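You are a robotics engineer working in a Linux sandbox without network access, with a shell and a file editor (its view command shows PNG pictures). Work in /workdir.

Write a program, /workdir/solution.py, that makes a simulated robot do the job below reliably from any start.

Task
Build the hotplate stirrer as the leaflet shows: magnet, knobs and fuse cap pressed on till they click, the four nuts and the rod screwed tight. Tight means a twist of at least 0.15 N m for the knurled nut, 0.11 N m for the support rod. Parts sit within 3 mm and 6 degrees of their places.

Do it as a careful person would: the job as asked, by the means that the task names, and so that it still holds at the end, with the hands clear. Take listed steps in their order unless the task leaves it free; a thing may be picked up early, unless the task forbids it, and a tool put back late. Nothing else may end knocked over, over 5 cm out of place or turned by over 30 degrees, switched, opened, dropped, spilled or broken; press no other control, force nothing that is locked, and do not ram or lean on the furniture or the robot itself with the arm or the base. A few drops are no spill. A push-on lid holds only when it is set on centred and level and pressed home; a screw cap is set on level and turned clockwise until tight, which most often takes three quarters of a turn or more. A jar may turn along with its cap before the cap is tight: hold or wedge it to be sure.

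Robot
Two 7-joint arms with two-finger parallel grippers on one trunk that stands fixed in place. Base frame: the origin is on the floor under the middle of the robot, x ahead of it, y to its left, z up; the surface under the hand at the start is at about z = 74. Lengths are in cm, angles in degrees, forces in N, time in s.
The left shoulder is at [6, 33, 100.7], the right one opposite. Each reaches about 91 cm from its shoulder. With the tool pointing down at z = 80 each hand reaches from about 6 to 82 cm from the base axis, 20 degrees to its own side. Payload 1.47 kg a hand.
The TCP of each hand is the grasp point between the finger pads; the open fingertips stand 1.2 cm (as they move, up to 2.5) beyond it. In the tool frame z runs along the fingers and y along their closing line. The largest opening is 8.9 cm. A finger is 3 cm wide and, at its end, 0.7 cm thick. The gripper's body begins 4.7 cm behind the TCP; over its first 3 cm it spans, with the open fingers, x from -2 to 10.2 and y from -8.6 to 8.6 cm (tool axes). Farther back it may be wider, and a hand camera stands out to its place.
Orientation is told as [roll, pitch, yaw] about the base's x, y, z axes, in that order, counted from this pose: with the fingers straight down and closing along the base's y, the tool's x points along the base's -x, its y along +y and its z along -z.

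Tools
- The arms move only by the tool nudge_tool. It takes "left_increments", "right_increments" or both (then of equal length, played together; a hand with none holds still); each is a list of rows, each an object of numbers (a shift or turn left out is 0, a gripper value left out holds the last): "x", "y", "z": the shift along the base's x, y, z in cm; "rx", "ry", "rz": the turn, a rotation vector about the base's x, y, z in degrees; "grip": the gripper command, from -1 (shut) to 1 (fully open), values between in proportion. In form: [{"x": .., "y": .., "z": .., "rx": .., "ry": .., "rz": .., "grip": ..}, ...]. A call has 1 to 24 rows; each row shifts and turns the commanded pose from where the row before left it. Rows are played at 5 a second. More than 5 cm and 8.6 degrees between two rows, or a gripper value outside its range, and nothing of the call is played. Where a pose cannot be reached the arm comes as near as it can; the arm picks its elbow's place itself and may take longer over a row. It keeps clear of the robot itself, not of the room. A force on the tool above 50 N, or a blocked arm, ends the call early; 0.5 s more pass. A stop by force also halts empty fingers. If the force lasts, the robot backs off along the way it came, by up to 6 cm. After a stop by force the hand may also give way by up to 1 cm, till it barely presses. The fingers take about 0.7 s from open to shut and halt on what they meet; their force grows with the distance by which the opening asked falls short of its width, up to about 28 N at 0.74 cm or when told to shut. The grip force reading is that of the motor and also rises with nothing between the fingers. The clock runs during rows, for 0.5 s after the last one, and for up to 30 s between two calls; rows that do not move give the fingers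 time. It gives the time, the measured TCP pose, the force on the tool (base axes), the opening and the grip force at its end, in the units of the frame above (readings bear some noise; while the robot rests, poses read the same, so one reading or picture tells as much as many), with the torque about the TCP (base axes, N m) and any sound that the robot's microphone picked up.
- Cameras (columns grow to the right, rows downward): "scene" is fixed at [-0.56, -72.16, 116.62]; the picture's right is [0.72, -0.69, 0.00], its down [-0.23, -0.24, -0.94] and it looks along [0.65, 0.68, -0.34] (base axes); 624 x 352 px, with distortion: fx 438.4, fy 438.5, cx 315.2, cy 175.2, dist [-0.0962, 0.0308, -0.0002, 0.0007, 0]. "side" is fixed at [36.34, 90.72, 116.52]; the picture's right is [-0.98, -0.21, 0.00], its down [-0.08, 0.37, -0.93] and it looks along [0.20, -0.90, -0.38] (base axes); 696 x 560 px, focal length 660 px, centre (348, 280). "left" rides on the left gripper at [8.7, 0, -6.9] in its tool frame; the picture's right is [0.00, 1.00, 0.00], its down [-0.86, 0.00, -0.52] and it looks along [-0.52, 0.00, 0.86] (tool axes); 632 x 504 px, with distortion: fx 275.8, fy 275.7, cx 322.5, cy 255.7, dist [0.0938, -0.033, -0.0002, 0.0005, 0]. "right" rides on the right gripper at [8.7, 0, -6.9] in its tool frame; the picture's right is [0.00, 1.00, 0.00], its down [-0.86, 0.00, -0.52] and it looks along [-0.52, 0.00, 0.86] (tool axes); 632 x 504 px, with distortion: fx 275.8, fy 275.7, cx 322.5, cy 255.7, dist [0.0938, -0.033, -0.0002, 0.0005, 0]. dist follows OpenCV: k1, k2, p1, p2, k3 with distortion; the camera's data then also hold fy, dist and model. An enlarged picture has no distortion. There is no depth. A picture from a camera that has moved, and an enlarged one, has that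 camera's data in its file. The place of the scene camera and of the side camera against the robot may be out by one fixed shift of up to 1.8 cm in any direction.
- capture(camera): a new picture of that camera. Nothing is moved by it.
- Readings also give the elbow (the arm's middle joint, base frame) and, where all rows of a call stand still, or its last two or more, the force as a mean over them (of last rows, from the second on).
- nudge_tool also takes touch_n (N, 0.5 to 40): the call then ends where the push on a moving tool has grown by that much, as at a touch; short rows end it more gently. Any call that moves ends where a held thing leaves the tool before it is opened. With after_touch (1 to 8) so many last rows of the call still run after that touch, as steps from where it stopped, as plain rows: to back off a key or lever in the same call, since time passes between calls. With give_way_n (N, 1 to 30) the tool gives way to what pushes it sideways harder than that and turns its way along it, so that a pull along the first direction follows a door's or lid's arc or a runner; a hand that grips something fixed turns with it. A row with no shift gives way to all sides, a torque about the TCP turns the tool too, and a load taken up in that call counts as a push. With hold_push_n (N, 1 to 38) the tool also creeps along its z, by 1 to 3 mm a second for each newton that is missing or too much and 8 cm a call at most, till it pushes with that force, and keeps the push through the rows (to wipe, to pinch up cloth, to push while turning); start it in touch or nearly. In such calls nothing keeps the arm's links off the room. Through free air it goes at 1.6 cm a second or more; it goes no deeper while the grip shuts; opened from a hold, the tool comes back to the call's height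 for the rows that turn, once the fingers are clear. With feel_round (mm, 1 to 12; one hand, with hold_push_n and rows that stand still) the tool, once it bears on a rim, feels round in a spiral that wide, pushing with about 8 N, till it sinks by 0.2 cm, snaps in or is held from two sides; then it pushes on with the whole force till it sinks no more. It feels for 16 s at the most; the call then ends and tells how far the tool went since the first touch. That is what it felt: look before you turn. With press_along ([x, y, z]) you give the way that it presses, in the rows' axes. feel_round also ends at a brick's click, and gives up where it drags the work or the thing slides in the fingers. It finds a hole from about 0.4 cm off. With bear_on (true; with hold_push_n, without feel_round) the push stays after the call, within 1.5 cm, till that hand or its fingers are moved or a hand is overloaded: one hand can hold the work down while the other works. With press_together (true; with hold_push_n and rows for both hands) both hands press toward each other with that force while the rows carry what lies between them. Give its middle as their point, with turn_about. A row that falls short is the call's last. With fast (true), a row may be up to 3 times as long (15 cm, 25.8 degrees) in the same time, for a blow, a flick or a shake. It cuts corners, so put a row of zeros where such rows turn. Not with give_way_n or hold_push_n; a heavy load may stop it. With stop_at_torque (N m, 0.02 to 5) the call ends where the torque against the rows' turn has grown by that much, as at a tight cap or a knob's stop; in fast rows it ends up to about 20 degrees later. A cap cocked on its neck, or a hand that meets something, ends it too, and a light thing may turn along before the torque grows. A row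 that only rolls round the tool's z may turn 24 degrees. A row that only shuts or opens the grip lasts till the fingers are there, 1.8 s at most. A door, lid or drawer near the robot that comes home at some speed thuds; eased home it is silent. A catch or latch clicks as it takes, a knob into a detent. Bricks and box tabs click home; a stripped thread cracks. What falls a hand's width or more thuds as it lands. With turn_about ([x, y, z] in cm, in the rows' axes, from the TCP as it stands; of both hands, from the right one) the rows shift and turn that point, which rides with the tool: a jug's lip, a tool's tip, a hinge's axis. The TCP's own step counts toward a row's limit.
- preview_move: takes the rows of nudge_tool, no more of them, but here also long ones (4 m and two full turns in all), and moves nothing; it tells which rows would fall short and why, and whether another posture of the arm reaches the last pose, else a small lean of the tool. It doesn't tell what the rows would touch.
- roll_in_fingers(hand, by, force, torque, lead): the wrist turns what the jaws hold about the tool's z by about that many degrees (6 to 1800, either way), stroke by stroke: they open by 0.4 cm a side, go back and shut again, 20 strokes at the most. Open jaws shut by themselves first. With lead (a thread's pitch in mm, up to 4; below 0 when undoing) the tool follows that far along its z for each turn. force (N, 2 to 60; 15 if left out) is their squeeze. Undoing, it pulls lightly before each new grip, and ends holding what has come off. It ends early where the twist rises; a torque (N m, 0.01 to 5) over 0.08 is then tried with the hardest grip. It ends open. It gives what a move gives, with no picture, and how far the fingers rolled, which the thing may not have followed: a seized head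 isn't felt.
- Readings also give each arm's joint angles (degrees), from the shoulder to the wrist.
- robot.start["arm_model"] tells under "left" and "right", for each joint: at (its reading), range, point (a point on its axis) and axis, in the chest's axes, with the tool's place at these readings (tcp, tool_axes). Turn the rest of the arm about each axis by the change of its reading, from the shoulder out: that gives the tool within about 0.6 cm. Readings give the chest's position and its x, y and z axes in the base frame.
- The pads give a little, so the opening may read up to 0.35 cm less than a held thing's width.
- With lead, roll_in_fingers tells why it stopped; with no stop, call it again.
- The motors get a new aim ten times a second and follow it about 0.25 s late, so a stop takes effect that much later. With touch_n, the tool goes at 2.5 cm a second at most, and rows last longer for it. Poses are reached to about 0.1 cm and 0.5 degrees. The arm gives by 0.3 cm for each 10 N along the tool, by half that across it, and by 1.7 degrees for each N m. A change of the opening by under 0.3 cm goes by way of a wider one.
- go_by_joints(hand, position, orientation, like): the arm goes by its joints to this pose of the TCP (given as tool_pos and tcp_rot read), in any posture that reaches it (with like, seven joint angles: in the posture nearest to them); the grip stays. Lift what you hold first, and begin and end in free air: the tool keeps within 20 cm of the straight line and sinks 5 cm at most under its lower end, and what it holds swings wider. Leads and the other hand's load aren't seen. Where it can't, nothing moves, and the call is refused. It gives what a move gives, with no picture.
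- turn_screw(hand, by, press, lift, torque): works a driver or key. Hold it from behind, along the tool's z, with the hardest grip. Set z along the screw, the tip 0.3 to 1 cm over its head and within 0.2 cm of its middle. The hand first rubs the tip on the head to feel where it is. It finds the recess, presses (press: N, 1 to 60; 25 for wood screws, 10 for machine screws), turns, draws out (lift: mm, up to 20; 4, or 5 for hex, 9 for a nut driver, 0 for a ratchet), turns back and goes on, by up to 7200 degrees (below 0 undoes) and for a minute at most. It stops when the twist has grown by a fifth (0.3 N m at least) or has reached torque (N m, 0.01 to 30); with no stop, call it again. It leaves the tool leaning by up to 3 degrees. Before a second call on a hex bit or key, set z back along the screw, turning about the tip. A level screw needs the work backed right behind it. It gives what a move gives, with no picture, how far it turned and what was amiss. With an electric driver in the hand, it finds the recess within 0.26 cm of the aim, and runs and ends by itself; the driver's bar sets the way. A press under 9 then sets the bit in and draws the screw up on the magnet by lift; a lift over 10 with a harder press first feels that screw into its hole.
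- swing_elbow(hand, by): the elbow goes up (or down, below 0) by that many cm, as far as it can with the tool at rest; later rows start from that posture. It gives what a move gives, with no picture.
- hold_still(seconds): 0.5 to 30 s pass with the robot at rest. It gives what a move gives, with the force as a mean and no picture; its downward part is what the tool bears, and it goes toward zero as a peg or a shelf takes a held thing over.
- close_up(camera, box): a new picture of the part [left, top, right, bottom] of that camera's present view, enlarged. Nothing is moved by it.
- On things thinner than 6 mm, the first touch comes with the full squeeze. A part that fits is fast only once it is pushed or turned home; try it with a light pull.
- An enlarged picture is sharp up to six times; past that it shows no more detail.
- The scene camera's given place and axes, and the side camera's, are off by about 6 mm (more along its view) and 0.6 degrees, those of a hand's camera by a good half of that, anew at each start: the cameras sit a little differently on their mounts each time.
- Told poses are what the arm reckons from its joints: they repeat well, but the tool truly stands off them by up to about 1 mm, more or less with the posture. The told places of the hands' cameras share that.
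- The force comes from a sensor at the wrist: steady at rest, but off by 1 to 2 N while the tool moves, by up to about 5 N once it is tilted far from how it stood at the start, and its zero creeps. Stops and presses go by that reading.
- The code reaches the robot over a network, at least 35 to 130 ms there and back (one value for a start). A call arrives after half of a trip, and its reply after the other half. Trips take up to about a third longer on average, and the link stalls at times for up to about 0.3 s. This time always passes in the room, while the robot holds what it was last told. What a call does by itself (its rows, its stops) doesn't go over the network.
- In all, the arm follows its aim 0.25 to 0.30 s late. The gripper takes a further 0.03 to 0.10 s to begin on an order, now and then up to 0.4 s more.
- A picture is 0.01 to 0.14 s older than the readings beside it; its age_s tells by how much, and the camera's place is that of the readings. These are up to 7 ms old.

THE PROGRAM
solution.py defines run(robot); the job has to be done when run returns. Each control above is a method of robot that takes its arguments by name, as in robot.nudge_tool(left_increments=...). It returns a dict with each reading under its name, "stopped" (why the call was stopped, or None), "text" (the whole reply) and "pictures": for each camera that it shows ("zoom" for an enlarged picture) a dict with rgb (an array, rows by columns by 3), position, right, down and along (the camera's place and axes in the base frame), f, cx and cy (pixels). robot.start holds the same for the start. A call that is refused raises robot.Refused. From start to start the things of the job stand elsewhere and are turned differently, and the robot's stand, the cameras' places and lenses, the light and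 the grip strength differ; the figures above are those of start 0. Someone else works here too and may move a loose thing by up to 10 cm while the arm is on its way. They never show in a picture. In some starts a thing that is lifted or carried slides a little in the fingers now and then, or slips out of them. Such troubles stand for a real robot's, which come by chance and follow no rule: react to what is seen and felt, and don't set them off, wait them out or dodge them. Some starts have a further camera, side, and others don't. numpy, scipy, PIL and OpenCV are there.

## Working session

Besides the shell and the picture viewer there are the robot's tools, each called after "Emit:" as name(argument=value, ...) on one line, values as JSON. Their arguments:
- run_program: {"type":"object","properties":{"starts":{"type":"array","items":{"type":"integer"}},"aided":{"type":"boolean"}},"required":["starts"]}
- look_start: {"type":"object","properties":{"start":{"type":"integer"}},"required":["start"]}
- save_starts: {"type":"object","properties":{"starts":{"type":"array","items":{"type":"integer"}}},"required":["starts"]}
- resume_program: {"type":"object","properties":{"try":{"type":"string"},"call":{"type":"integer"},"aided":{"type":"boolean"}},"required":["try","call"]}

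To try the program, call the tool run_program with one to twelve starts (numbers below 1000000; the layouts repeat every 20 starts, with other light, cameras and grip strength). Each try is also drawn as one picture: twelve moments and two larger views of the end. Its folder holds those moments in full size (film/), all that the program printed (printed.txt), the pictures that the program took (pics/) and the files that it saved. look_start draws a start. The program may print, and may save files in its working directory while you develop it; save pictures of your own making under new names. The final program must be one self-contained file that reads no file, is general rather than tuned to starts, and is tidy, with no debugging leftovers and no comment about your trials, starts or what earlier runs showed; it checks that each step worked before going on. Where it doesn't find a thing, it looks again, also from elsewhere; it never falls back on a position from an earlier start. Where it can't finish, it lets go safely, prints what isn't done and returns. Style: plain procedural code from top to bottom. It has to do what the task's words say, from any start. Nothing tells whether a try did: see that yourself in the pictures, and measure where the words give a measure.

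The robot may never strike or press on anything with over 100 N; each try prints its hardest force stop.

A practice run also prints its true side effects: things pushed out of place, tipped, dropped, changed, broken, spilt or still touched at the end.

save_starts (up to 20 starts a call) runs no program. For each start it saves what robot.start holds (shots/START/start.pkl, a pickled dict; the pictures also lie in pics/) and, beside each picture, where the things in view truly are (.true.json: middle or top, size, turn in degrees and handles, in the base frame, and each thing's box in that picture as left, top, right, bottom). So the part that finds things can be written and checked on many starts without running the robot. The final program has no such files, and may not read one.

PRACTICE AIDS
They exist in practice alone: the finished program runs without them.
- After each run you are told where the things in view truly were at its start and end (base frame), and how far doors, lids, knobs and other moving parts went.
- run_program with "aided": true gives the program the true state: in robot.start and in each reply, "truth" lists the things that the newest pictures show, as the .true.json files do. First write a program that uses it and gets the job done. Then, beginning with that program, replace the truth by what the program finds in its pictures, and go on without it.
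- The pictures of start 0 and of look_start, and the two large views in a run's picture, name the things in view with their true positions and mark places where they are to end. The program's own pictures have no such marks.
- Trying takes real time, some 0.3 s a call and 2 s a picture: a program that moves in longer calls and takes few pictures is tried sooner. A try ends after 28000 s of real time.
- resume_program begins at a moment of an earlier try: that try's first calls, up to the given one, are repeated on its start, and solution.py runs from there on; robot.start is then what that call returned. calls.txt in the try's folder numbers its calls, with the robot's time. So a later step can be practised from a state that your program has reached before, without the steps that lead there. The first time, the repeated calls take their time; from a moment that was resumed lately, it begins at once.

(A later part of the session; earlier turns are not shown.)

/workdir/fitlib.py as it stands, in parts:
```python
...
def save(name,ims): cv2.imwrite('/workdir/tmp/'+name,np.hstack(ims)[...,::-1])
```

```bash
cd /workdir; cat src/30_find.py
```

```text
# ---------------------------------------------------------------- finding things in pictures

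# The ranges of L, a and b that a colour has once the light is evened out.
COLOURS = {
    'table': ((45, -4, 8), (80, 4, 17)), 'mat': ((36, -4, -9), (62, 3, -1.5)), 'paper': ((48, -6, -1), (100, 3, 7.5)),
    'white': ((72, -6, -3), (100, 4, 10.5)), 'black': ((0, -4, -7), (32, 5, 5)), 'red': ((15, 24, 5), (70, 90, 42)),
    'blue': ((10, -10, -90), (70, 40, -24)), 'gold': ((20, -9, 19), (100, 18, 90)), 'green': ((15, -90, 7), (70, -16, 60)),
    'teal': ((3, -25, -7), (60, -4.5, 6)), 'bright': ((69, -6, 1), (100, 4, 11))}

# For each kind: its colour, how high over the table that lies, and the ranges of its patch's narrow and wide side.
PATCHES = {
    'housing': ('teal', 3.5, (13, 26), (20, 38)),
    'board': ('green', 1.2, (4, 7.5), (9, 15.5)), 'panel': ('white', 1.2, (6, 9.5), (11, 17.5)),
    'magnet': ('black', 1.1, (4.1, 5.8), (4.3, 7)),
    'red knob': ('red', 1.3, (2.2, 4), (2.7, 6)), 'blue knob': ('blue', 1.3, (2.2, 4), (2.7, 6)),
    'nut': ('gold', 0.9, (1.1, 2.9), (1.8, 4)), 'cap': ('black', 1.3, (1.7, 3.1), (1.9, 5)),
    'spacer': ('bright', 1.8, (0.8, 2.3), (1.1, 4.2))}

# Where the other things belong on their mat.
ON_MAT = {'top': (8.5, -8.5, 2.2), 'shield': (-8.5, 8.5, 2.2), 'heater': (8.5, 8.5, 2.2), 'rod': (-5.8, -12.5, MAT),
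          'fuse': (-4.0, -4.5, MAT)}

# The smallest turn about its z after which a thing is the same again; 0 for round things.
SYMMETRY = {'housing': 360, 'board': 360, 'panel': 360, 'shield': 90, 'heater': 90, 'top': 90}
ONE_WAY_UP = ('cap', 'red knob', 'blue knob', 'nut')

CHART = np.stack(np.meshgrid(np.arange(10, 120, 0.5), np.arange(-85, 85, 0.5), TABLE + 0.3, indexing='ij'), -1)[:, :, 0]


def tip_reach(width):
    """How far the fingertips stand beyond the TCP at an opening."""
    return np.sqrt(5.5 ** 2 - (width / 2 - 0.89) ** 2) - 2.96


def finger_shape(width):
    """Both fingers in the tool frame, with the edges that the hand's camera sees."""
    tip, lines, blocks = tip_reach(width), [], []
    for side in (-1, 1):
        y = lambda beyond: side * (width / 2 + beyond)
        lines += [(1.567, y(0.7), tip - 0.15, 1.567, y(0.7), tip - 1.0), (1.567, y(0.25), tip, 1.567, y(0.55), tip),
                  (1.1, y(0), tip + 0.12, -1.1, y(0), tip + 0.12), (-1.474, y(0), tip - 0.5, -1.474, y(0), tip - 3.4),
                  (0.76, y(1.4), tip - 1.5, 0.76, y(1.4), tip - 3.0)]
        for half, thick, start, end in ((1.55, 0.7, 3.6, 0), (0.8, 1.4, 4.5, 1.0), (1.0, 2.5, 5.5, 3.4)):
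            blocks.append((-half, half, *sorted((y(0), y(thick))), tip - start, tip - end))
        blocks.append((-1.3, 1.3, *sorted((side * 1.0, side * (4.5 + 0.4 * width))), -6.5, tip - 5.0))
    return dict(step=0.1, rough=0.02, lines=lines, blocks=blocks)


def camera_error(view, width):
    """How a hand's camera sits off its told place, from a view of the fingers given in the tool frame."""
    shape = dict(finger_shape(width), blocks=[])
    guesses = scan(view, shape, [pose_of([0, 0, z]) for z in np.arange(-1.2, 1.25, 0.1)], 1.3, 0.06)
    seen, support = best_fit([view], shape, best_of(guesses, 4), [0.4, 0.4, 0.4, 0.3, 0.3, 0.3], 0.08)
    # The pads' visible edges lie a little behind the ends of the fingers.
    true_camera = shifted(np.linalg.inv(seen) @ view['camera'], [0.05, 0, -0.28])
    return np.linalg.inv(view['camera']) @ true_camera, support


def table_tint(views):
    """The table's colour in one camera, scaled to a green of 1."""
    pixels = np.concatenate([cv2.blur(view['rgb'], (5, 5))[::4, ::4].reshape(-1, 3) for view in views]).astype(float)
    warmth = (pixels[:, 0] - pixels[:, 2]) / (pixels.sum(1) + 1)
    pale = (pixels.min(1) > 60) & (warmth < 0.17)
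    warm = pixels[pale & (warmth > np.percentile(warmth[pale], 85))]
    return np.median(warm / warm[:, 1:2], 0).astype(np.float32)


def sort_colours(view, tint):
    """Adds to a view the mask of each colour, and the mask of all that the hand does not cover."""
    rows, columns = view['rgb'].shape[:2]
    grid = np.stack(np.meshgrid(np.arange(2, columns, 4), np.arange(2, rows, 4)), -1)
    ground = on_level(view, grid, TABLE).reshape(-1, 3)
    covered = behind(*view['hidden_by'][0], ground, view['camera'][:3, 3], 0.25).reshape(grid.shape[:2])
    view['open'] = cv2.resize(np.uint8(~covered), (columns, rows), interpolation=cv2.INTER_NEAREST)
    rgb = cv2.GaussianBlur(view['rgb'].astype(np.float32), (0, 0), 0.7) / tint
    ratios, green = rgb[..., ::2] / (rgb[..., 1:2] + 0.5), rgb[..., 1]
    table = (np.abs(ratios - 1).max(2) < 0.035) * (green > 60) * view['open']
    mat = (np.abs(ratios - [0.89, 1.21]).max(2) < 0.035) * (green > 45) * view['open'] * 0.1
    sums = np.dstack([green * (table + mat / 0.74) + 0.015, table + mat + 0.0001]).astype(np.float32)
    sums = cv2.resize(cv2.GaussianBlur(cv2.resize(sums, (40, 32), interpolation=cv2.INTER_AREA), (0, 0), 4), (columns, rows))
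    even = rgb * (sums[..., 1] / sums[..., 0])[..., None] * np.float32([170, 160, 140]) / 255
    lab = cv2.cvtColor(np.clip(even, 0, 1), cv2.COLOR_RGB2Lab)
    view['masks'] = {name: ((lab >= low) & (lab <= high)).all(2) * view['open'] for name, (low, high) in COLOURS.items()}
    view['warmth'] = lab[..., 2]
    view['masks']['bright'] &= lab[..., 0] > cv2.medianBlur(np.uint8(lab[..., 0]), 31) + 7


def patches_of(view, kind):
    """The middle of each patch in a view that has the colour and the size of a kind."""
    colour, height, narrow, wide = PATCHES[kind]
    size = 9 if kind == 'housing' else 3
    mask = cv2.morphologyEx(view['masks'][colour], cv2.MORPH_CLOSE, np.ones((size, size), np.uint8))
    cv2.drawContours(mask, cv2.findContours(mask, cv2.RETR_EXTERNAL, cv2.CHAIN_APPROX_NONE)[0], -1, 1, -1)
    mask = cv2.morphologyEx(mask, cv2.MORPH_OPEN, np.ones((5, 5) if narrow[0] > 1.5 else (3, 3), np.uint8))
    found = []
    for contour in cv2.findContours(mask, cv2.RETR_EXTERNAL, cv2.CHAIN_APPROX_NONE)[0]:
        points = on_level(view, contour[:, 0], TABLE + height)[:, :2].astype(np.float32)
        (x, y), (a, b), angle = cv2.minAreaRect(points)
        sized = narrow[0] < min(a, b) < narrow[1] and wide[0] < max(a, b) < wide[1]
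        if sized and cv2.contourArea(points) > 0.45 * a * b and gap((x, y), view['camera'][:3, 3]) < 60:
            found.append(np.array([x, y, TABLE + height]))
    return found


def motors_in(view):
    """The middle of each place in a view that has the motor's outline, with brass in the centre."""
    places = CHART[::12, ::12].reshape(-1, 3)
    places = places[in_picture(view, project(view, places)[0], -20) & (gap(places.T, view['camera'][:3, 3]) < 55)]
    spots = [[0, 0, 3.1]] + [1.4 * direction(way) + [0, 0, 3.0] for way in range(0, 360, 45)]
    found = []
    for pose in best_of(scan(view, SHAPES['motor'], [pose_of(place) for place in places], 3.1, 0.2), 10):
        warmth = sample(cv2.blur(view['warmth'], (3, 3)), project(view, carry(pose, spots))[0][None])[0]
        if warmth[0] > np.median(warmth[1:]) + 3 and np.median(warmth[1:]) < 4:
            found.append(middle_of('motor', pose))
    return found


def chart_of(views):
    """For table, mat and paper: in what share of the views each cell of the chart has that colour."""
    sums = 0
    for view in views:
        pixels = project(view, CHART)[0]
        layers = np.dstack([view['masks'][name] for name in ('table', 'mat', 'paper')] + [view['open']])
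        sums = sums + sample(layers.astype(np.float32), pixels) * in_picture(view, pixels)[..., None]
    return dict(zip(('table', 'mat', 'paper'), np.moveaxis(sums[..., :3] / np.maximum(sums[..., 3:], 0.5), 2, 0)))


def best_rectangle(chart, colour, depth, width, allowed):
    """The pose at which a rectangle of a colour stands out best from the table, and how well (0 to 1)."""
    best = (None, 0.0)
    for yaw in range(-20, 21, 2):
        cells = local(flat_pose(0, 0, 0, yaw), np.stack(np.meshgrid(*[np.arange(-26, 26.1, 0.5)] * 2, 0, indexing='ij'), -1))
        outside = (np.abs(cells[:, :, 0, :2]) - [depth / 2, width / 2]).max(2)
        kernel = -np.sign(outside) * (np.abs(outside) < 2)
        scores = cv2.filter2D(chart[colour] - chart['table'], -1, kernel / np.abs(kernel).sum(), borderType=cv2.BORDER_CONSTANT)
        cell = np.unravel_index((scores * allowed).argmax(), scores.shape)
        if scores[cell] > best[1]:
            best = (flat_pose(*CHART[cell][:2], TABLE, yaw), scores[cell])
    return best


def stances(kind):
    """The ways in which a loose thing may be turned."""
    if kind in SYMMETRY:
        return [turn([0, 0, yaw]) for yaw in range(0, SYMMETRY[kind], 4)]
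    steepest = 0 if kind in ('fuse', 'rod') else 36 if kind in ('motor', 'magnet') else 90
    return [turn([0, 0, way]) @ turn([0, tilt, 0]) for tilt in range(0, steepest + 1, 18)
            for way in np.linspace(0, 360, max(1, int(20 * np.sin(np.radians(tilt)))), endpoint=False)]


def measure(views, kind, middle, span):
    """The pose of a thing whose middle lies within a span of the given point, and the share of its edges found."""
    shape = SHAPES[kind]
    step = max(0.6 * shape['step'], span / 15)
    guesses = [centred(kind, middle, axes) for axes in stances(kind)]
    results = scan_together(views, shape, guesses, span, step)
    guesses = best_of(results, 4)
    stands = kind in ('housing', 'fuse', 'rod')
    if SYMMETRY.get(kind) == 360:
        # Turned end for end, such a thing shows much the same edges, so both ways round are tried.
        guesses += best_of([result for result in results if result[1][:3, 0] @ guesses[0][:3, 0] < 0], 2)
    if not stands:
        tips = [np.eye(3)] + [turn(7 * direction(way)) for way in range(0, 360, 60)]
        tipped = [centred(kind, middle_of(kind, guess), tip @ guess[:3, :3]) for guess in guesses for tip in tips]
        guesses = best_of(scan_together(views, shape, tipped, 0.8, max(0.08, 0.5 * shape['step'])), 4) + guesses[4:]
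    slack = [0.7, 0.7, 0.7, 0.2, 0.2, 4] if stands else [0.7, 0.7, 0.7, 10, 10, 10]
    pose, support = best_fit(views, shape, guesses, slack, 1.3 * step)
    if kind == 'housing':
        # Its studs look the same after each quarter turn about the motor's socket.
        turned = [pose @ flat_pose(SOCKET, 0, 0, yaw) @ pose_of([-SOCKET, 0, 0]) for yaw in range(0, 360, 90)]
        pose, support = best_fit(views, shape, turned, slack, 0.4)
    if support < 0.65 and kind == 'rod':
        # The rod has play in its stand, where it stays leaning once it is touched.
        leans = [turn(tilt * direction(way)) for tilt in (4, 7, 10) for way in range(0, 360, 120 // tilt)]
        guesses = best_of(scan_together(views, shape, [centred(kind, middle, axes) for axes in leans], 3.0, 0.2), 5)
        leaning = best_fit(views, shape, guesses, [0.5, 0.5, 0.5, 3, 3, 3], 0.3)
        if leaning[1] > max(0.6, support + 0.2) and tilt_of(leaning[0]) > 2:
            return leaning
    if support < 0.85 and BOUNDS[kind][1] > 2:
        # The height is what the pictures tell least well, so other heights along the line of sight are tried too.
        sight = pose[:3, 3] - np.mean([view['camera'][:3, 3] for view in views], 0)
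        guesses = [shifted(start, 0.4 * rise * sight / sight[2]) for start in (pose, guesses[0]) for rise in range(-3, 4)]
        guesses = best_of(scan_together(views, shape, guesses, 0.6, 0.15), 3) + guesses[:7]
        pose, support = best_fit(views, shape, guesses, slack, 0.4)
    if tilt_of(pose) < 25:
        level = centred(kind, middle_of(kind, pose), turn([0, 0, heading(pose[:3, 0])]))
        level, level_support = fit(views, shape, level, [0.3, 0.3, 0.3, 0.01, 0.01, 2], 0.1 if tilt_of(pose) < 1.5 else 0.25)
        if tilt_of(pose) < (1.5 if kind in SYMMETRY else 4) or level_support > support - 0.05:
            return level, level_support
    return pose, support


def end_for_end(kind, pose):
    return centred(kind, middle_of(kind, pose), pose[:3, :3] @ turn([180, 0, 0]))


def right_way_round(views, kind, pose, expected):
    """The pose of a thing with its proper top as its top. An open end has a dark middle, a nut's underside a countersink."""
    radius, height = BOUNDS[kind][[1, 5]]
    ends = [pose, end_for_end(kind, pose)]
    eyes = [(local(ends[index], view['camera'][:3, 3]) - [0, 0, height], view, index) for view in views for index in (0, 1)]
    _, best_view, index = max(eyes, key=lambda eye: eye[0][2] / np.linalg.norm(eye[0]))

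    def lightness(view, *sizes):
        circles = [[size * direction(way) + [0, 0, height] for way in range(0, 360, 15)] for size in sizes]
        return sample(view['lab'], project(view, carry(ends[index], circles))[0])[..., 0]

    if kind != 'nut':
        is_top = np.median(lightness(best_view, 0.15)) > 0.55 * np.median(lightness(best_view, 0.85 * radius))
    elif tilt_of(ends[index]) > 50:
        is_top = ends[index][:3, 2] @ expected[:3, 2] > 0
    else:
        is_top = all(np.median(np.abs(lightness(view, 0.38) - lightness(view, 0.52)))
                     < 0.24 * np.percentile(lightness(view, 0.55, 0.7, 0.85), 90) for view in views)
    return ends[index if is_top else 1 - index]


def covered(things, view, point, margin=0.15):
    """Whether a known thing other than a mat stands at a point, or in front of it."""
    eye = view['camera'][:3, 3]
    beyond = point + (point - eye) * 0.9 / np.linalg.norm(point - eye)
    return any(behind(dict(blocks=[BOUNDS[thing['kind']]]) if thing['kind'] in SYMMETRY else SHAPES[thing['kind']],
                      thing['pose'], [beyond], eye, margin)[0] for thing in things if not thing['kind'].endswith('mat'))


def showing(views, point, count):
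    """The few views that show a point largest."""
    def size(view):
        pixel, scale = project(view, point)
        shown = in_picture(view, pixel, 2 * scale) and view['open'][int(pixel[1]), int(pixel[0])]
        return -scale * shown
    return [view for view in sorted(views, key=size)[:count] if size(view) < 0]


def hints_of(view, kind, things):
    """The points in a view at which the middle of a thing of a kind may lie."""
    if kind in PATCHES:
        hints = patches_of(view, kind)
    elif kind in ON_MAT:
        mats = [thing['pose'] for thing in things if thing['kind'] == 'plates mat']
        hints = [middle_of(kind, mat @ pose_of(ON_MAT[kind])) for mat in mats]
    else:
        hints = motors_in(view)
    return [hint for hint in hints if kind in ON_MAT or not covered(things, view, hint)]


def sightings(views, kind, things):
    """The poses at which things of a kind seem to be, apart from the known things; the likeliest first."""
    radius = BOUNDS[kind][1]
    groups = []
    for view in views:
        for hint in hints_of(view, kind, things):
            group = next((group for group in groups if gap(group[0][1], hint) < radius + 0.8), None)
            if group is None:
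                groups.append(group := [])
            group.append((project(view, hint)[1] ** 2, hint))
    results = []
    for group in groups:
        weights, hints = zip(*group)
        middle = np.average(hints, 0, weights)
        seen_in = showing([view for view in views if kind in ON_MAT or not covered(things, view, middle)], middle, 3)
        if not seen_in:
            continue
        if radius > 2 or kind == 'rod':
            pose, merit = measure(seen_in, kind, middle, 3.0 if kind == 'housing' else 1.5)
            if merit < 0.45 and kind in ON_MAT:
                # It does not seem to be on its stand, so the search is widened.
                moved, support = measure(seen_in, kind, middle - [0, 0, 1], 11)
                taken = any(gap(moved[:3, 3], thing['pose'][:3, 3]) < 3 for thing in things if thing['kind'] in ON_MAT)
                if support > 0.55 and not taken:
                    pose, merit = moved, support
        else:
            pose = centred(kind, middle, np.eye(3))
            merit = min(1.0, sum(weights) / sum(project(view, middle)[1] ** 2 for view in seen_in)) + 0.01 * len(hints)
        if merit > 0.3 and pose[2, 3] > TABLE - 1.2:
            results.append((merit, pose))
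    return sorted(results, key=lambda result: -result[0])


def find_furniture(views, chart):
    """The mats, the trays and the leaflet, as far as the views show them."""
    x, y = CHART[..., 0], CHART[..., 1]
    papered = cv2.blur(chart['paper'], (71, 19)) > 0.6
    things = []
    for kind, colour, depth, width, allowed in (
            ('plates mat', 'mat', 33, 33, (x > 35) & (y > 5)), ('parts mat', 'mat', 33, 33, (x > 35) & (y < -5)),
            ('tray', 'mat', 42.6, 14, (x > 55) & (y > 35)), ('tray', 'mat', 42.6, 14, (x > 55) & (y < -35)),
            ('leaflet', 'paper', 12, 42, (x > 60) & (x < 104) & (np.abs(y) < 25) & papered)):
        pose, contrast = best_rectangle(chart, colour, depth, width, allowed)
        if contrast > 0.2:
            pose = pose @ pose_of([-depth / 2 if kind == 'leaflet' else 0, 0, 0])
            things.append(dict(kind=kind, pose=fit(views, SHAPES[kind], pose, [1.5, 1.5, 0.01, 0.01, 0.01, 3], 1.0)[0]))
    return things
```

```bash
cd /workdir; cat src/00_head.py src/10_shapes.py
```

```text
"""Builds the hotplate stirrer from its leaflet, guided by the two hand cameras and the wrist force.

Lengths are in cm and angles in degrees. A pose is a 4 x 4 matrix in the base frame.
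"""
import re
from contextlib import suppress
from itertools import chain, product

import cv2
import numpy as np
from scipy.spatial.transform import Rotation


# ---------------------------------------------------------------- shapes
# A shape stands on its origin, with z up. Its edges are rings (x, y, radius, z), frames (x0, x1, y0, y1, z, corner),
# lines (two ends) and the sides of its posts. Its solids are posts (x, y, radius, z0, z1) and blocks (x0 ... z1).
# step is the spacing of the points along its edges, rough how far the real edges may stray from them.
# The x of the housing, the board and the panel points to the stirrer's rear.

TABLE = 74.0
MAT = 0.6
SOCKET = 2.11
HOLES = [(5.0, 5.0), (5.0, -5.0), (-5.0, 5.0), (-5.0, -5.0)]
STUDS = [(SOCKET + x, y) for x, y in HOLES]
# The gripper's body, the box on its back and its camera, in the tool frame.
HAND_BLOCKS = [(-2, 2.2, -4.6, 4.6, -7.7, -4.7), (-3, 3, -4.6, 4.6, -14, -7.7), (-5, -3, -2.5, 2.5, -11.5, -7.3),
               (3, 6, -2, 2, -10.5, -7.5), (6, 10.2, -2.3, 2.3, -10, -5.9)]
SHAPES = {
    'hand': dict(blocks=HAND_BLOCKS + [(-1.6, 1.6, -3.8, 3.8, -3, 2.6), (-1.3, 1.3, -5.5, 5.5, -6.5, -2.4)],
                 posts=[(0, 0, 5.2, -30, -14)]),
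    'housing': dict(
        step=0.5, rough=0.04,
        frames=[(-12.86, 12.86, -7.76, 7.76, 5.75, 1.4), (-4.93, 9.49, -7.32, 7.32, 5.75, 0.9),
                (-12.33, -5.48, -7.32, 7.32, 5.75, 0.9)],
        rings=[(SOCKET, 0, 2.58, 2.29), (SOCKET, 0, 2.28, 2.29), (11.31, 5, 1.19, 7.1), (11.31, 5, 0.41, 7.1)]
        + [(x, y, 0.24, 9.32) for x, y in STUDS],
        posts=[(x, y, 0.3, 5.8, 9.3) for x, y in STUDS] + [(x, y, 0.88, 1.5, 5.8) for x, y in STUDS]
        + [(11.31, 5, 1.19, 5.8, 7.1), (11.31, -5, 1.07, 5.8, 7.3), (11.31, -5, 0.6, 7.3, 8.0)],
        blocks=[(-12.4, 12.4, 7.32, 7.76, 0, 5.72), (-12.4, 12.4, -7.76, -7.32, 0, 5.72),
                (-12.86, -12.33, -7.3, 7.3, 0, 5.72), (9.49, 12.86, -7.3, 7.3, 0, 5.72),
                (-5.48, -4.93, -7.3, 7.3, 0, 5.72), (-12.4, 12.4, -7.3, 7.3, 0, 1.4)]),
    'spacer': dict(
        step=0.12, rough=0.025, posts=[(0, 0, 0.8, 0, 2.0)],
        rings=[(0, 0, 0.8, 0.08), (0, 0, 0.78, 1.96), (0, 0, 0.35, 0.07), (0, 0, 0.35, 1.93)]),
    'nut': dict(
        step=0.12, rough=0.05, posts=[(0, 0, 1.08, 0, 1.0)],
        rings=[(0, 0, 1.03, 0.04), (0, 0, 1.03, 0.96), (0, 0, 0.33, 0.02), (0, 0, 0.33, 0.98)]),
    'red knob': dict(step=0.12, rough=0.07, posts=[(0, 0, 1.47, 0, 1.78)], rings=[(0, 0, 1.43, 0), (0, 0, 1.46, 1.75)]),
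    'cap': dict(step=0.1, rough=0.06, posts=[(0, 0, 1.03, 0, 2.0)], rings=[(0, 0, 1.0, 0), (0, 0, 1.02, 1.97)]),
    'magnet': dict(
        step=0.2, rough=0.03, posts=[(0, 0, 2.39, 0, 1.0)],
        rings=[(0, 0, 2.39, 0), (0, 0, 2.39, 1.0), (0, 0, 1.08, 1.0), (0, 0, 0.42, 1.0)]),
    'motor': dict(
        step=0.2, rough=0.03, posts=[(0, 0, 2.19, 0, 2.85), (0, 0, 0.25, 3.1, 4.1)],
        rings=[(0, 0, 2.19, z) for z in (0.2, 0.79, 2.18, 2.82)] + [(0, 0, 1.99, 3.03), (0, 0, 0.61, 3.11)]),
    'fuse': dict(step=0.06, rough=0.02, posts=[(0, 0, 0.31, 1.2, 3.15)], rings=[(0, 0, 0.24, 3.2), (0, 0, 0.31, 2.54)]),
    'rod': dict(
        step=0.3, rough=0.03, posts=[(0, 0, 0.5, 2.9, 21.1), (0, 0, 1.1, 1.3, 2.85)],
        rings=[(0, 0, 0.41, 21.2), (0, 0, 1.06, 2.9), (0, 0, 1.1, 1.3)]),
    'board': dict(
        step=0.3, rough=0.035,
        frames=[(-2.8, 2.8, -6.5, 6.5, 0.16, 0.4), (-0.885, 0.885, -1.78, 1.78, 1.98, 0.1), (1.55, 2.4, 2.2, 3.4, 1.0, 0.05)]
        + [(-1.29, 0.09, y - 0.69, y + 0.69, 1.15, 0.1) for y in (-4.62, 4.62)],
        rings=[(1.8, -5.57, 0.25, 0.16), (1.8, 5.57, 0.25, 0.16)],
        posts=[(-0.6, -4.62, 0.29, 1.15, 3.77), (-0.6, 4.62, 0.29, 1.15, 3.77)],
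        blocks=[(-2.8, 2.8, -6.5, 6.5, 0, 0.16), (-0.885, 0.885, -1.78, 1.78, 0.1, 1.98), (1.55, 2.4, 2.2, 3.4, 0.1, 1.0),
                (-1.29, 0.09, -5.31, -3.93, 0.1, 1.15), (-1.29, 0.09, 3.93, 5.31, 0.1, 1.15)]),
    'panel': dict(
        step=0.3, rough=0.035, frames=[(-3.8, 3.8, -7.59, 7.59, 0.33, 0.9), (-1.4, 1.13, -2.09, 2.09, 1.25, 0.2)],
        rings=[(-0.68, y, radius, 0.33) for y in (-4.6, 4.6) for radius in (1.76, 2.24)],
        blocks=[(-3.8, 3.8, -7.59, 7.59, 0, 0.33), (-1.3, 1.1, -2.09, 2.09, 0.3, 1.25)]),
    'shield': dict(
        step=0.4, rough=0.04, frames=[(-6.6, 6.6, -6.6, 6.6, 0.94, 0.3), (-6.6, 6.6, -6.6, 6.6, 0, 0.3)],
        rings=[(x, y, 0.36, 0.13) for x, y in HOLES],
        blocks=[(-6.6, 6.6, -6.6, 6.6, 0, 0.13), (-6.6, -6.45, -6.6, 6.6, 0, 0.94), (6.45, 6.6, -6.6, 6.6, 0, 0.94),
                (-6.6, 6.6, -6.6, -6.45, 0, 0.94), (-6.6, 6.6, 6.45, 6.6, 0, 0.94)]),
    'heater': dict(
        step=0.4, rough=0.04, frames=[(-6.3, 6.3, -6.3, 6.3, 0.34, 0.7)],
        rings=[(x, y, 0.366, 0.34) for x, y in HOLES] + [(0, 0, 0.99, 1.5), (0, 0, 4.19, 0.87), (0, 0, 2.56, 0.93)],
        posts=[(0, 0, 0.99, 0.34, 1.5)], blocks=[(-6.3, 6.3, -6.3, 6.3, 0, 0.34)]),
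    'top': dict(
        step=0.4, rough=0.05, frames=[(-6.79, 6.79, -6.79, 6.79, 2.3, 1.0), (-6.8, 6.8, -6.8, 6.8, 0, 1.0)],
        blocks=[(-6.8, 6.8, -6.8, 6.8, 0, 2.3)]),
    'parts mat': dict(
        step=0.7, rough=0.08,
        frames=[(-16.5, 16.5, -16.5, 16.5, MAT, 1.2), (0.7, 3.7, -12.1, -3.1, 1.4, 0.1), (9.6, 13.6, -11.1, -4.1, 1.4, 0.1)],
        posts=[(-4.9, y, 0.25, MAT, 1.3) for y in (11.9, 5.9, -0.1, -6.1)],
        blocks=[(-16.5, 16.5, -16.5, 16.5, 0, MAT), (0.7, 3.7, -12.1, -3.1, 0, 1.4), (9.6, 13.6, -11.1, -4.1, 0, 1.4)]),
    'plates mat': dict(
        step=0.7, rough=0.08, frames=[(-16.5, 16.5, -16.5, 16.5, MAT, 1.2)],
        posts=[(-4, -4.5, 0.77, MAT, 1.76), (-5.8, -12.5, 1.28, MAT, 1.9)],
        blocks=[(-16.5, 16.5, -16.5, 16.5, 0, MAT),
                (-12, -5, 5, 12, 0, 2.2), (5, 12, 5, 12, 0, 2.2), (5, 12, -12, -5, 0, 4.1)]),
    'tray': dict(step=0.7, rough=0.1, frames=[(-21.3, 21.3, -7, 7, MAT, 1.2)], blocks=[(-21.3, 21.3, -7, 7, 0, 2.2)]),
    'leaflet': dict(
        step=0.7, rough=0.1, lines=[(0, -21, 0.3, 0, 21, 0.3), (0, -21, 0.3, 15.4, -21, 28), (0, 21, 0.3, 15.4, 21, 28)],
        blocks=[(1.3 * i, 19, -21, 21, 0, 2.4 * (i + 1)) for i in range(13)]),
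}
SHAPES['blue knob'] = SHAPES['red knob']


def blocks_of(shape):
    """The blocks of a shape, and a block round each of its posts."""
    return shape.get('blocks', []) + [(x - r, x + r, y - r, y + r, z0, z1) for x, y, r, z0, z1 in shape.get('posts', [])]


def bounds_of(shape):
    """The block that holds all the solids of a shape."""
    return np.where([1, 0, 1, 0, 1, 0], np.min(blocks_of(shape), 0), np.max(blocks_of(shape), 0))


BOUNDS = {kind: bounds_of(shape) for kind, shape in SHAPES.items()}
# The radius of the ball that holds each kind.
RADIUS = {kind: np.linalg.norm(bounds[1::2] * [1, 1, 0.5]) for kind, bounds in BOUNDS.items()}
```

```bash
cd /workdir; cat src/40_room.py; cat fitlib.py; ls runs/034_start1047/pics/*.png | wc -l; ls runs/034_start1047/*.pkl
```

```text
# ---------------------------------------------------------------- reach and room

SIDE = {'left': 1, 'right': -1}
OTHER = {'left': 'right', 'right': 'left'}
DOWN = np.diag([-1.0, 1.0, -1.0])
ARM_LENGTH, WRIST_OFFSET, HAND_LENGTH = 64.9, 7.6, 24.7


def wrist_of(job, hand, tool):
    """The middle of the wrist, which stands off the tool's axis toward the shoulder."""
    shoulder = local(tool, job['shoulder'][hand])
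    return carry(tool, WRIST_OFFSET * direction(heading(shoulder)) - [0, 0, HAND_LENGTH])


def spare_reach(job, hand, tool):
    """By how much the arm could stretch further; below 0 where it is too short, too folded or too far across the trunk."""
    arm = wrist_of(job, hand, tool) - job['shoulder'][hand]
    return min(ARM_LENGTH - np.linalg.norm(arm), np.linalg.norm(arm) - 18, (75 + SIDE[hand] * heading(arm)) / 3)


def winding(job, hand, tool):
    """How far the last joint is turned: between its stops near 5 and 355, where the camera is toward the shoulder."""
    return SIDE[hand] * heading(local(tool, job['shoulder'][hand])) % 360


def pointing_down(job, hand, position, wound, lean=0.0):
    """A tool pose with a given winding, leaning away from the shoulder."""
    away = heading(position - job['shoulder'][hand])
    return pose_of(position, turn(-lean * direction(away + 90)) @ turn([0, 0, away + SIDE[hand] * wound]) @ DOWN)


def surface(shape, step, margin):
    """Points on the solids of a shape, each with the margin that it needs as a fourth number."""
    ticks = lambda a, b: np.linspace(a, b, 2 + int((b - a) / step))
    points = []
    for x0, x1, y0, y1, z0, z1 in shape.get('blocks', ()):
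        grid = np.stack(np.meshgrid(ticks(x0, x1), ticks(y0, y1), ticks(z0, z1)), -1).reshape(-1, 3)
        points += list(grid[((grid == [x0, y0, z0]) | (grid == [x1, y1, z1])).any(1)])
    for x, y, radius, z0, z1 in shape.get('posts', ()):
        points += [radius * direction(way) + [x, y, z] for way in range(0, 360, 30) for z in ticks(z0, z1)]
    return np.column_stack([points, np.full(len(points), margin)])


def hand_points(width):
    """Points all over a hand at an opening, in the tool frame."""
    blocks = finger_shape(width)['blocks']
    wrist = [[0, 0, -z, 5.2] for z in range(15, 28, 2)]
    return np.vstack([surface(dict(blocks=blocks[0::4] + blocks[1::4]), 0.45, 0.07),
                      surface(dict(blocks=blocks[2::4] + blocks[3::4]), 0.9, 0.3),
                      surface(dict(blocks=HAND_BLOCKS), 1.3, 0.7), wrist])


def distance_to(shape, points):
    """How far points, given in the frame of a shape, lie outside its solids."""
    overs = [np.maximum(np.array(block[0::2]) - points, points - block[1::2]) for block in shape.get('blocks', ())]
    overs += [np.column_stack([gap(points.T, (x, y)) - radius, np.maximum(z0 - points[:, 2], points[:, 2] - z1)])
              for x, y, radius, z0, z1 in shape.get('posts', ())]
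    return np.min([np.linalg.norm(np.maximum(over, 0), axis=1) + np.minimum(over.max(1), 0) for over in overs], 0)


def room_at(things, points, margins):
    """How much room each point has to the table and the things, beyond its margin; 2 cm at the most."""
    room = np.minimum(points[:, 2] - TABLE - margins, 2.0)
    for thing in things:
        shape, inner = SHAPES[thing['kind']], local(thing['pose'], points)
        bounds = BOUNDS[thing['kind']]
        near = np.maximum(bounds[0::2] - inner, inner - bounds[1::2]).max(1) < margins + 2
        if near.any():
            room[near] = np.minimum(room[near], distance_to(shape, inner[near]) - margins[near])
    return room


def arm_room(job, hand, tool, points, things):
    """The room of points given in the tool frame, and of the forearm."""
    wrist = wrist_of(job, hand, tool)
    along = job['shoulder'][hand] + [0, 0, 10] - wrist
    forearm = wrist + np.outer(np.arange(0, 30, 3), along / np.linalg.norm(along))
    return room_at(things, np.vstack([carry(tool, points[:, :3]), forearm]), np.r_[points[:, 3], np.full(len(forearm), 5.5)])


def ground_at(job, places):
    """The height of the table or of the mats, with all that is fixed on them, under each place."""
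    heights = np.full(len(places), TABLE)
    for thing in things_of(job, 'plates mat', 'parts mat', 'tray'):
        x, y, _ = local(thing['pose'], places).T
        for x0, x1, y0, y1, _, top in blocks_of(SHAPES[thing['kind']]):
            heights = np.maximum(heights, (TABLE + top) * ((x > x0) & (x < x1) & (y > y0) & (y < y1)))
    return heights


def things_of(job, *kinds):
    return [thing for thing in job['things'] if thing['kind'] in kinds]


def all_but(job, subject):
    return [thing for thing in job['things'] if thing is not subject]
import pickle, numpy as np, cv2, glob
src=''.join(open(f).read() for f in sorted(glob.glob('/workdir/src/*.py')))
exec(src)
np.set_printoptions(precision=2,suppress=True,linewidth=200)
def load(path):
    d=pickle.load(open(path,'rb'))
    for v in d['views']:
        v['rgb']=cv2.imdecode(v['png'],1)
        lab=cv2.cvtColor(v['rgb'].astype(np.float32)/255,cv2.COLOR_RGB2Lab)*np.float32([1,1.3,1.3]); v['lab']=cv2.GaussianBlur(lab,(0,0),1.0)
    return d
def draw(view,shape,pose,size=None):
    im=(255*(view['rgb']/255.)**.7).astype(np.uint8)
    P,N,_=visible_edges(view,shape,pose)
    if len(P)>=3:
        off,cl=nearest_edges(view,P,N,shape['rough']); px,sc=project(view,P)
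        for p,o,c,s in zip(px,off,cl,sc):
            cv2.circle(im,tuple(int(v) for v in np.round(p*8)),9,(0,255,0) if c>.5 and abs(o)<1.3*max(shape['rough'],.8/s) else (255,0,255),-1,cv2.LINE_AA,3)
    return im if size is None else cv2.resize(im,size,interpolation=cv2.INTER_AREA)
def save(name,ims): cv2.imwrite('/workdir/tmp/'+name,np.hstack(ims)[...,::-1])
65
runs/034_start1047/job_000_fuse.pkl
runs/034_start1047/job_147_board.pkl
```

```bash
cd /workdir; python3 - <<'E'
from PIL import Image
import glob
fs=sorted(glob.glob('runs/034_start1047/pics/*.png'))
print(fs[:20])
ims=[Image.open(f).convert('RGB').resize((632,504)) for f in fs if 'zoom' in f][:12]
W=Image.new('RGB',(632*4,504*3))
for i,im in enumerate(ims): W.paste(im,((i%4)*632,(i//4)*504))
W.resize((1900,1136)).save('tmp/v.png')
E
```

```text
['runs/034_start1047/pics/000_left.png', 'runs/034_start1047/pics/000_right.png', 'runs/034_start1047/pics/000_scene.png', 'runs/034_start1047/pics/000_side.png', 'runs/034_start1047/pics/004_zoom.png', 'runs/034_start1047/pics/005_zoom.png', 'runs/034_start1047/pics/007_zoom.png', 'runs/034_start1047/pics/009_zoom.png', 'runs/034_start1047/pics/020_zoom.png', 'runs/034_start1047/pics/021_zoom.png', 'runs/034_start1047/pics/024_zoom.png', 'runs/034_start1047/pics/026_zoom.png', 'runs/034_start1047/pics/029_zoom.png', 'runs/034_start1047/pics/031_zoom.png', 'runs/034_start1047/pics/035_zoom.png', 'runs/034_start1047/pics/038_zoom.png', 'runs/034_start1047/pics/040_zoom.png', 'runs/034_start1047/pics/043_zoom.png', 'runs/034_start1047/pics/047_zoom.png', 'runs/034_start1047/pics/049_zoom.png']
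```

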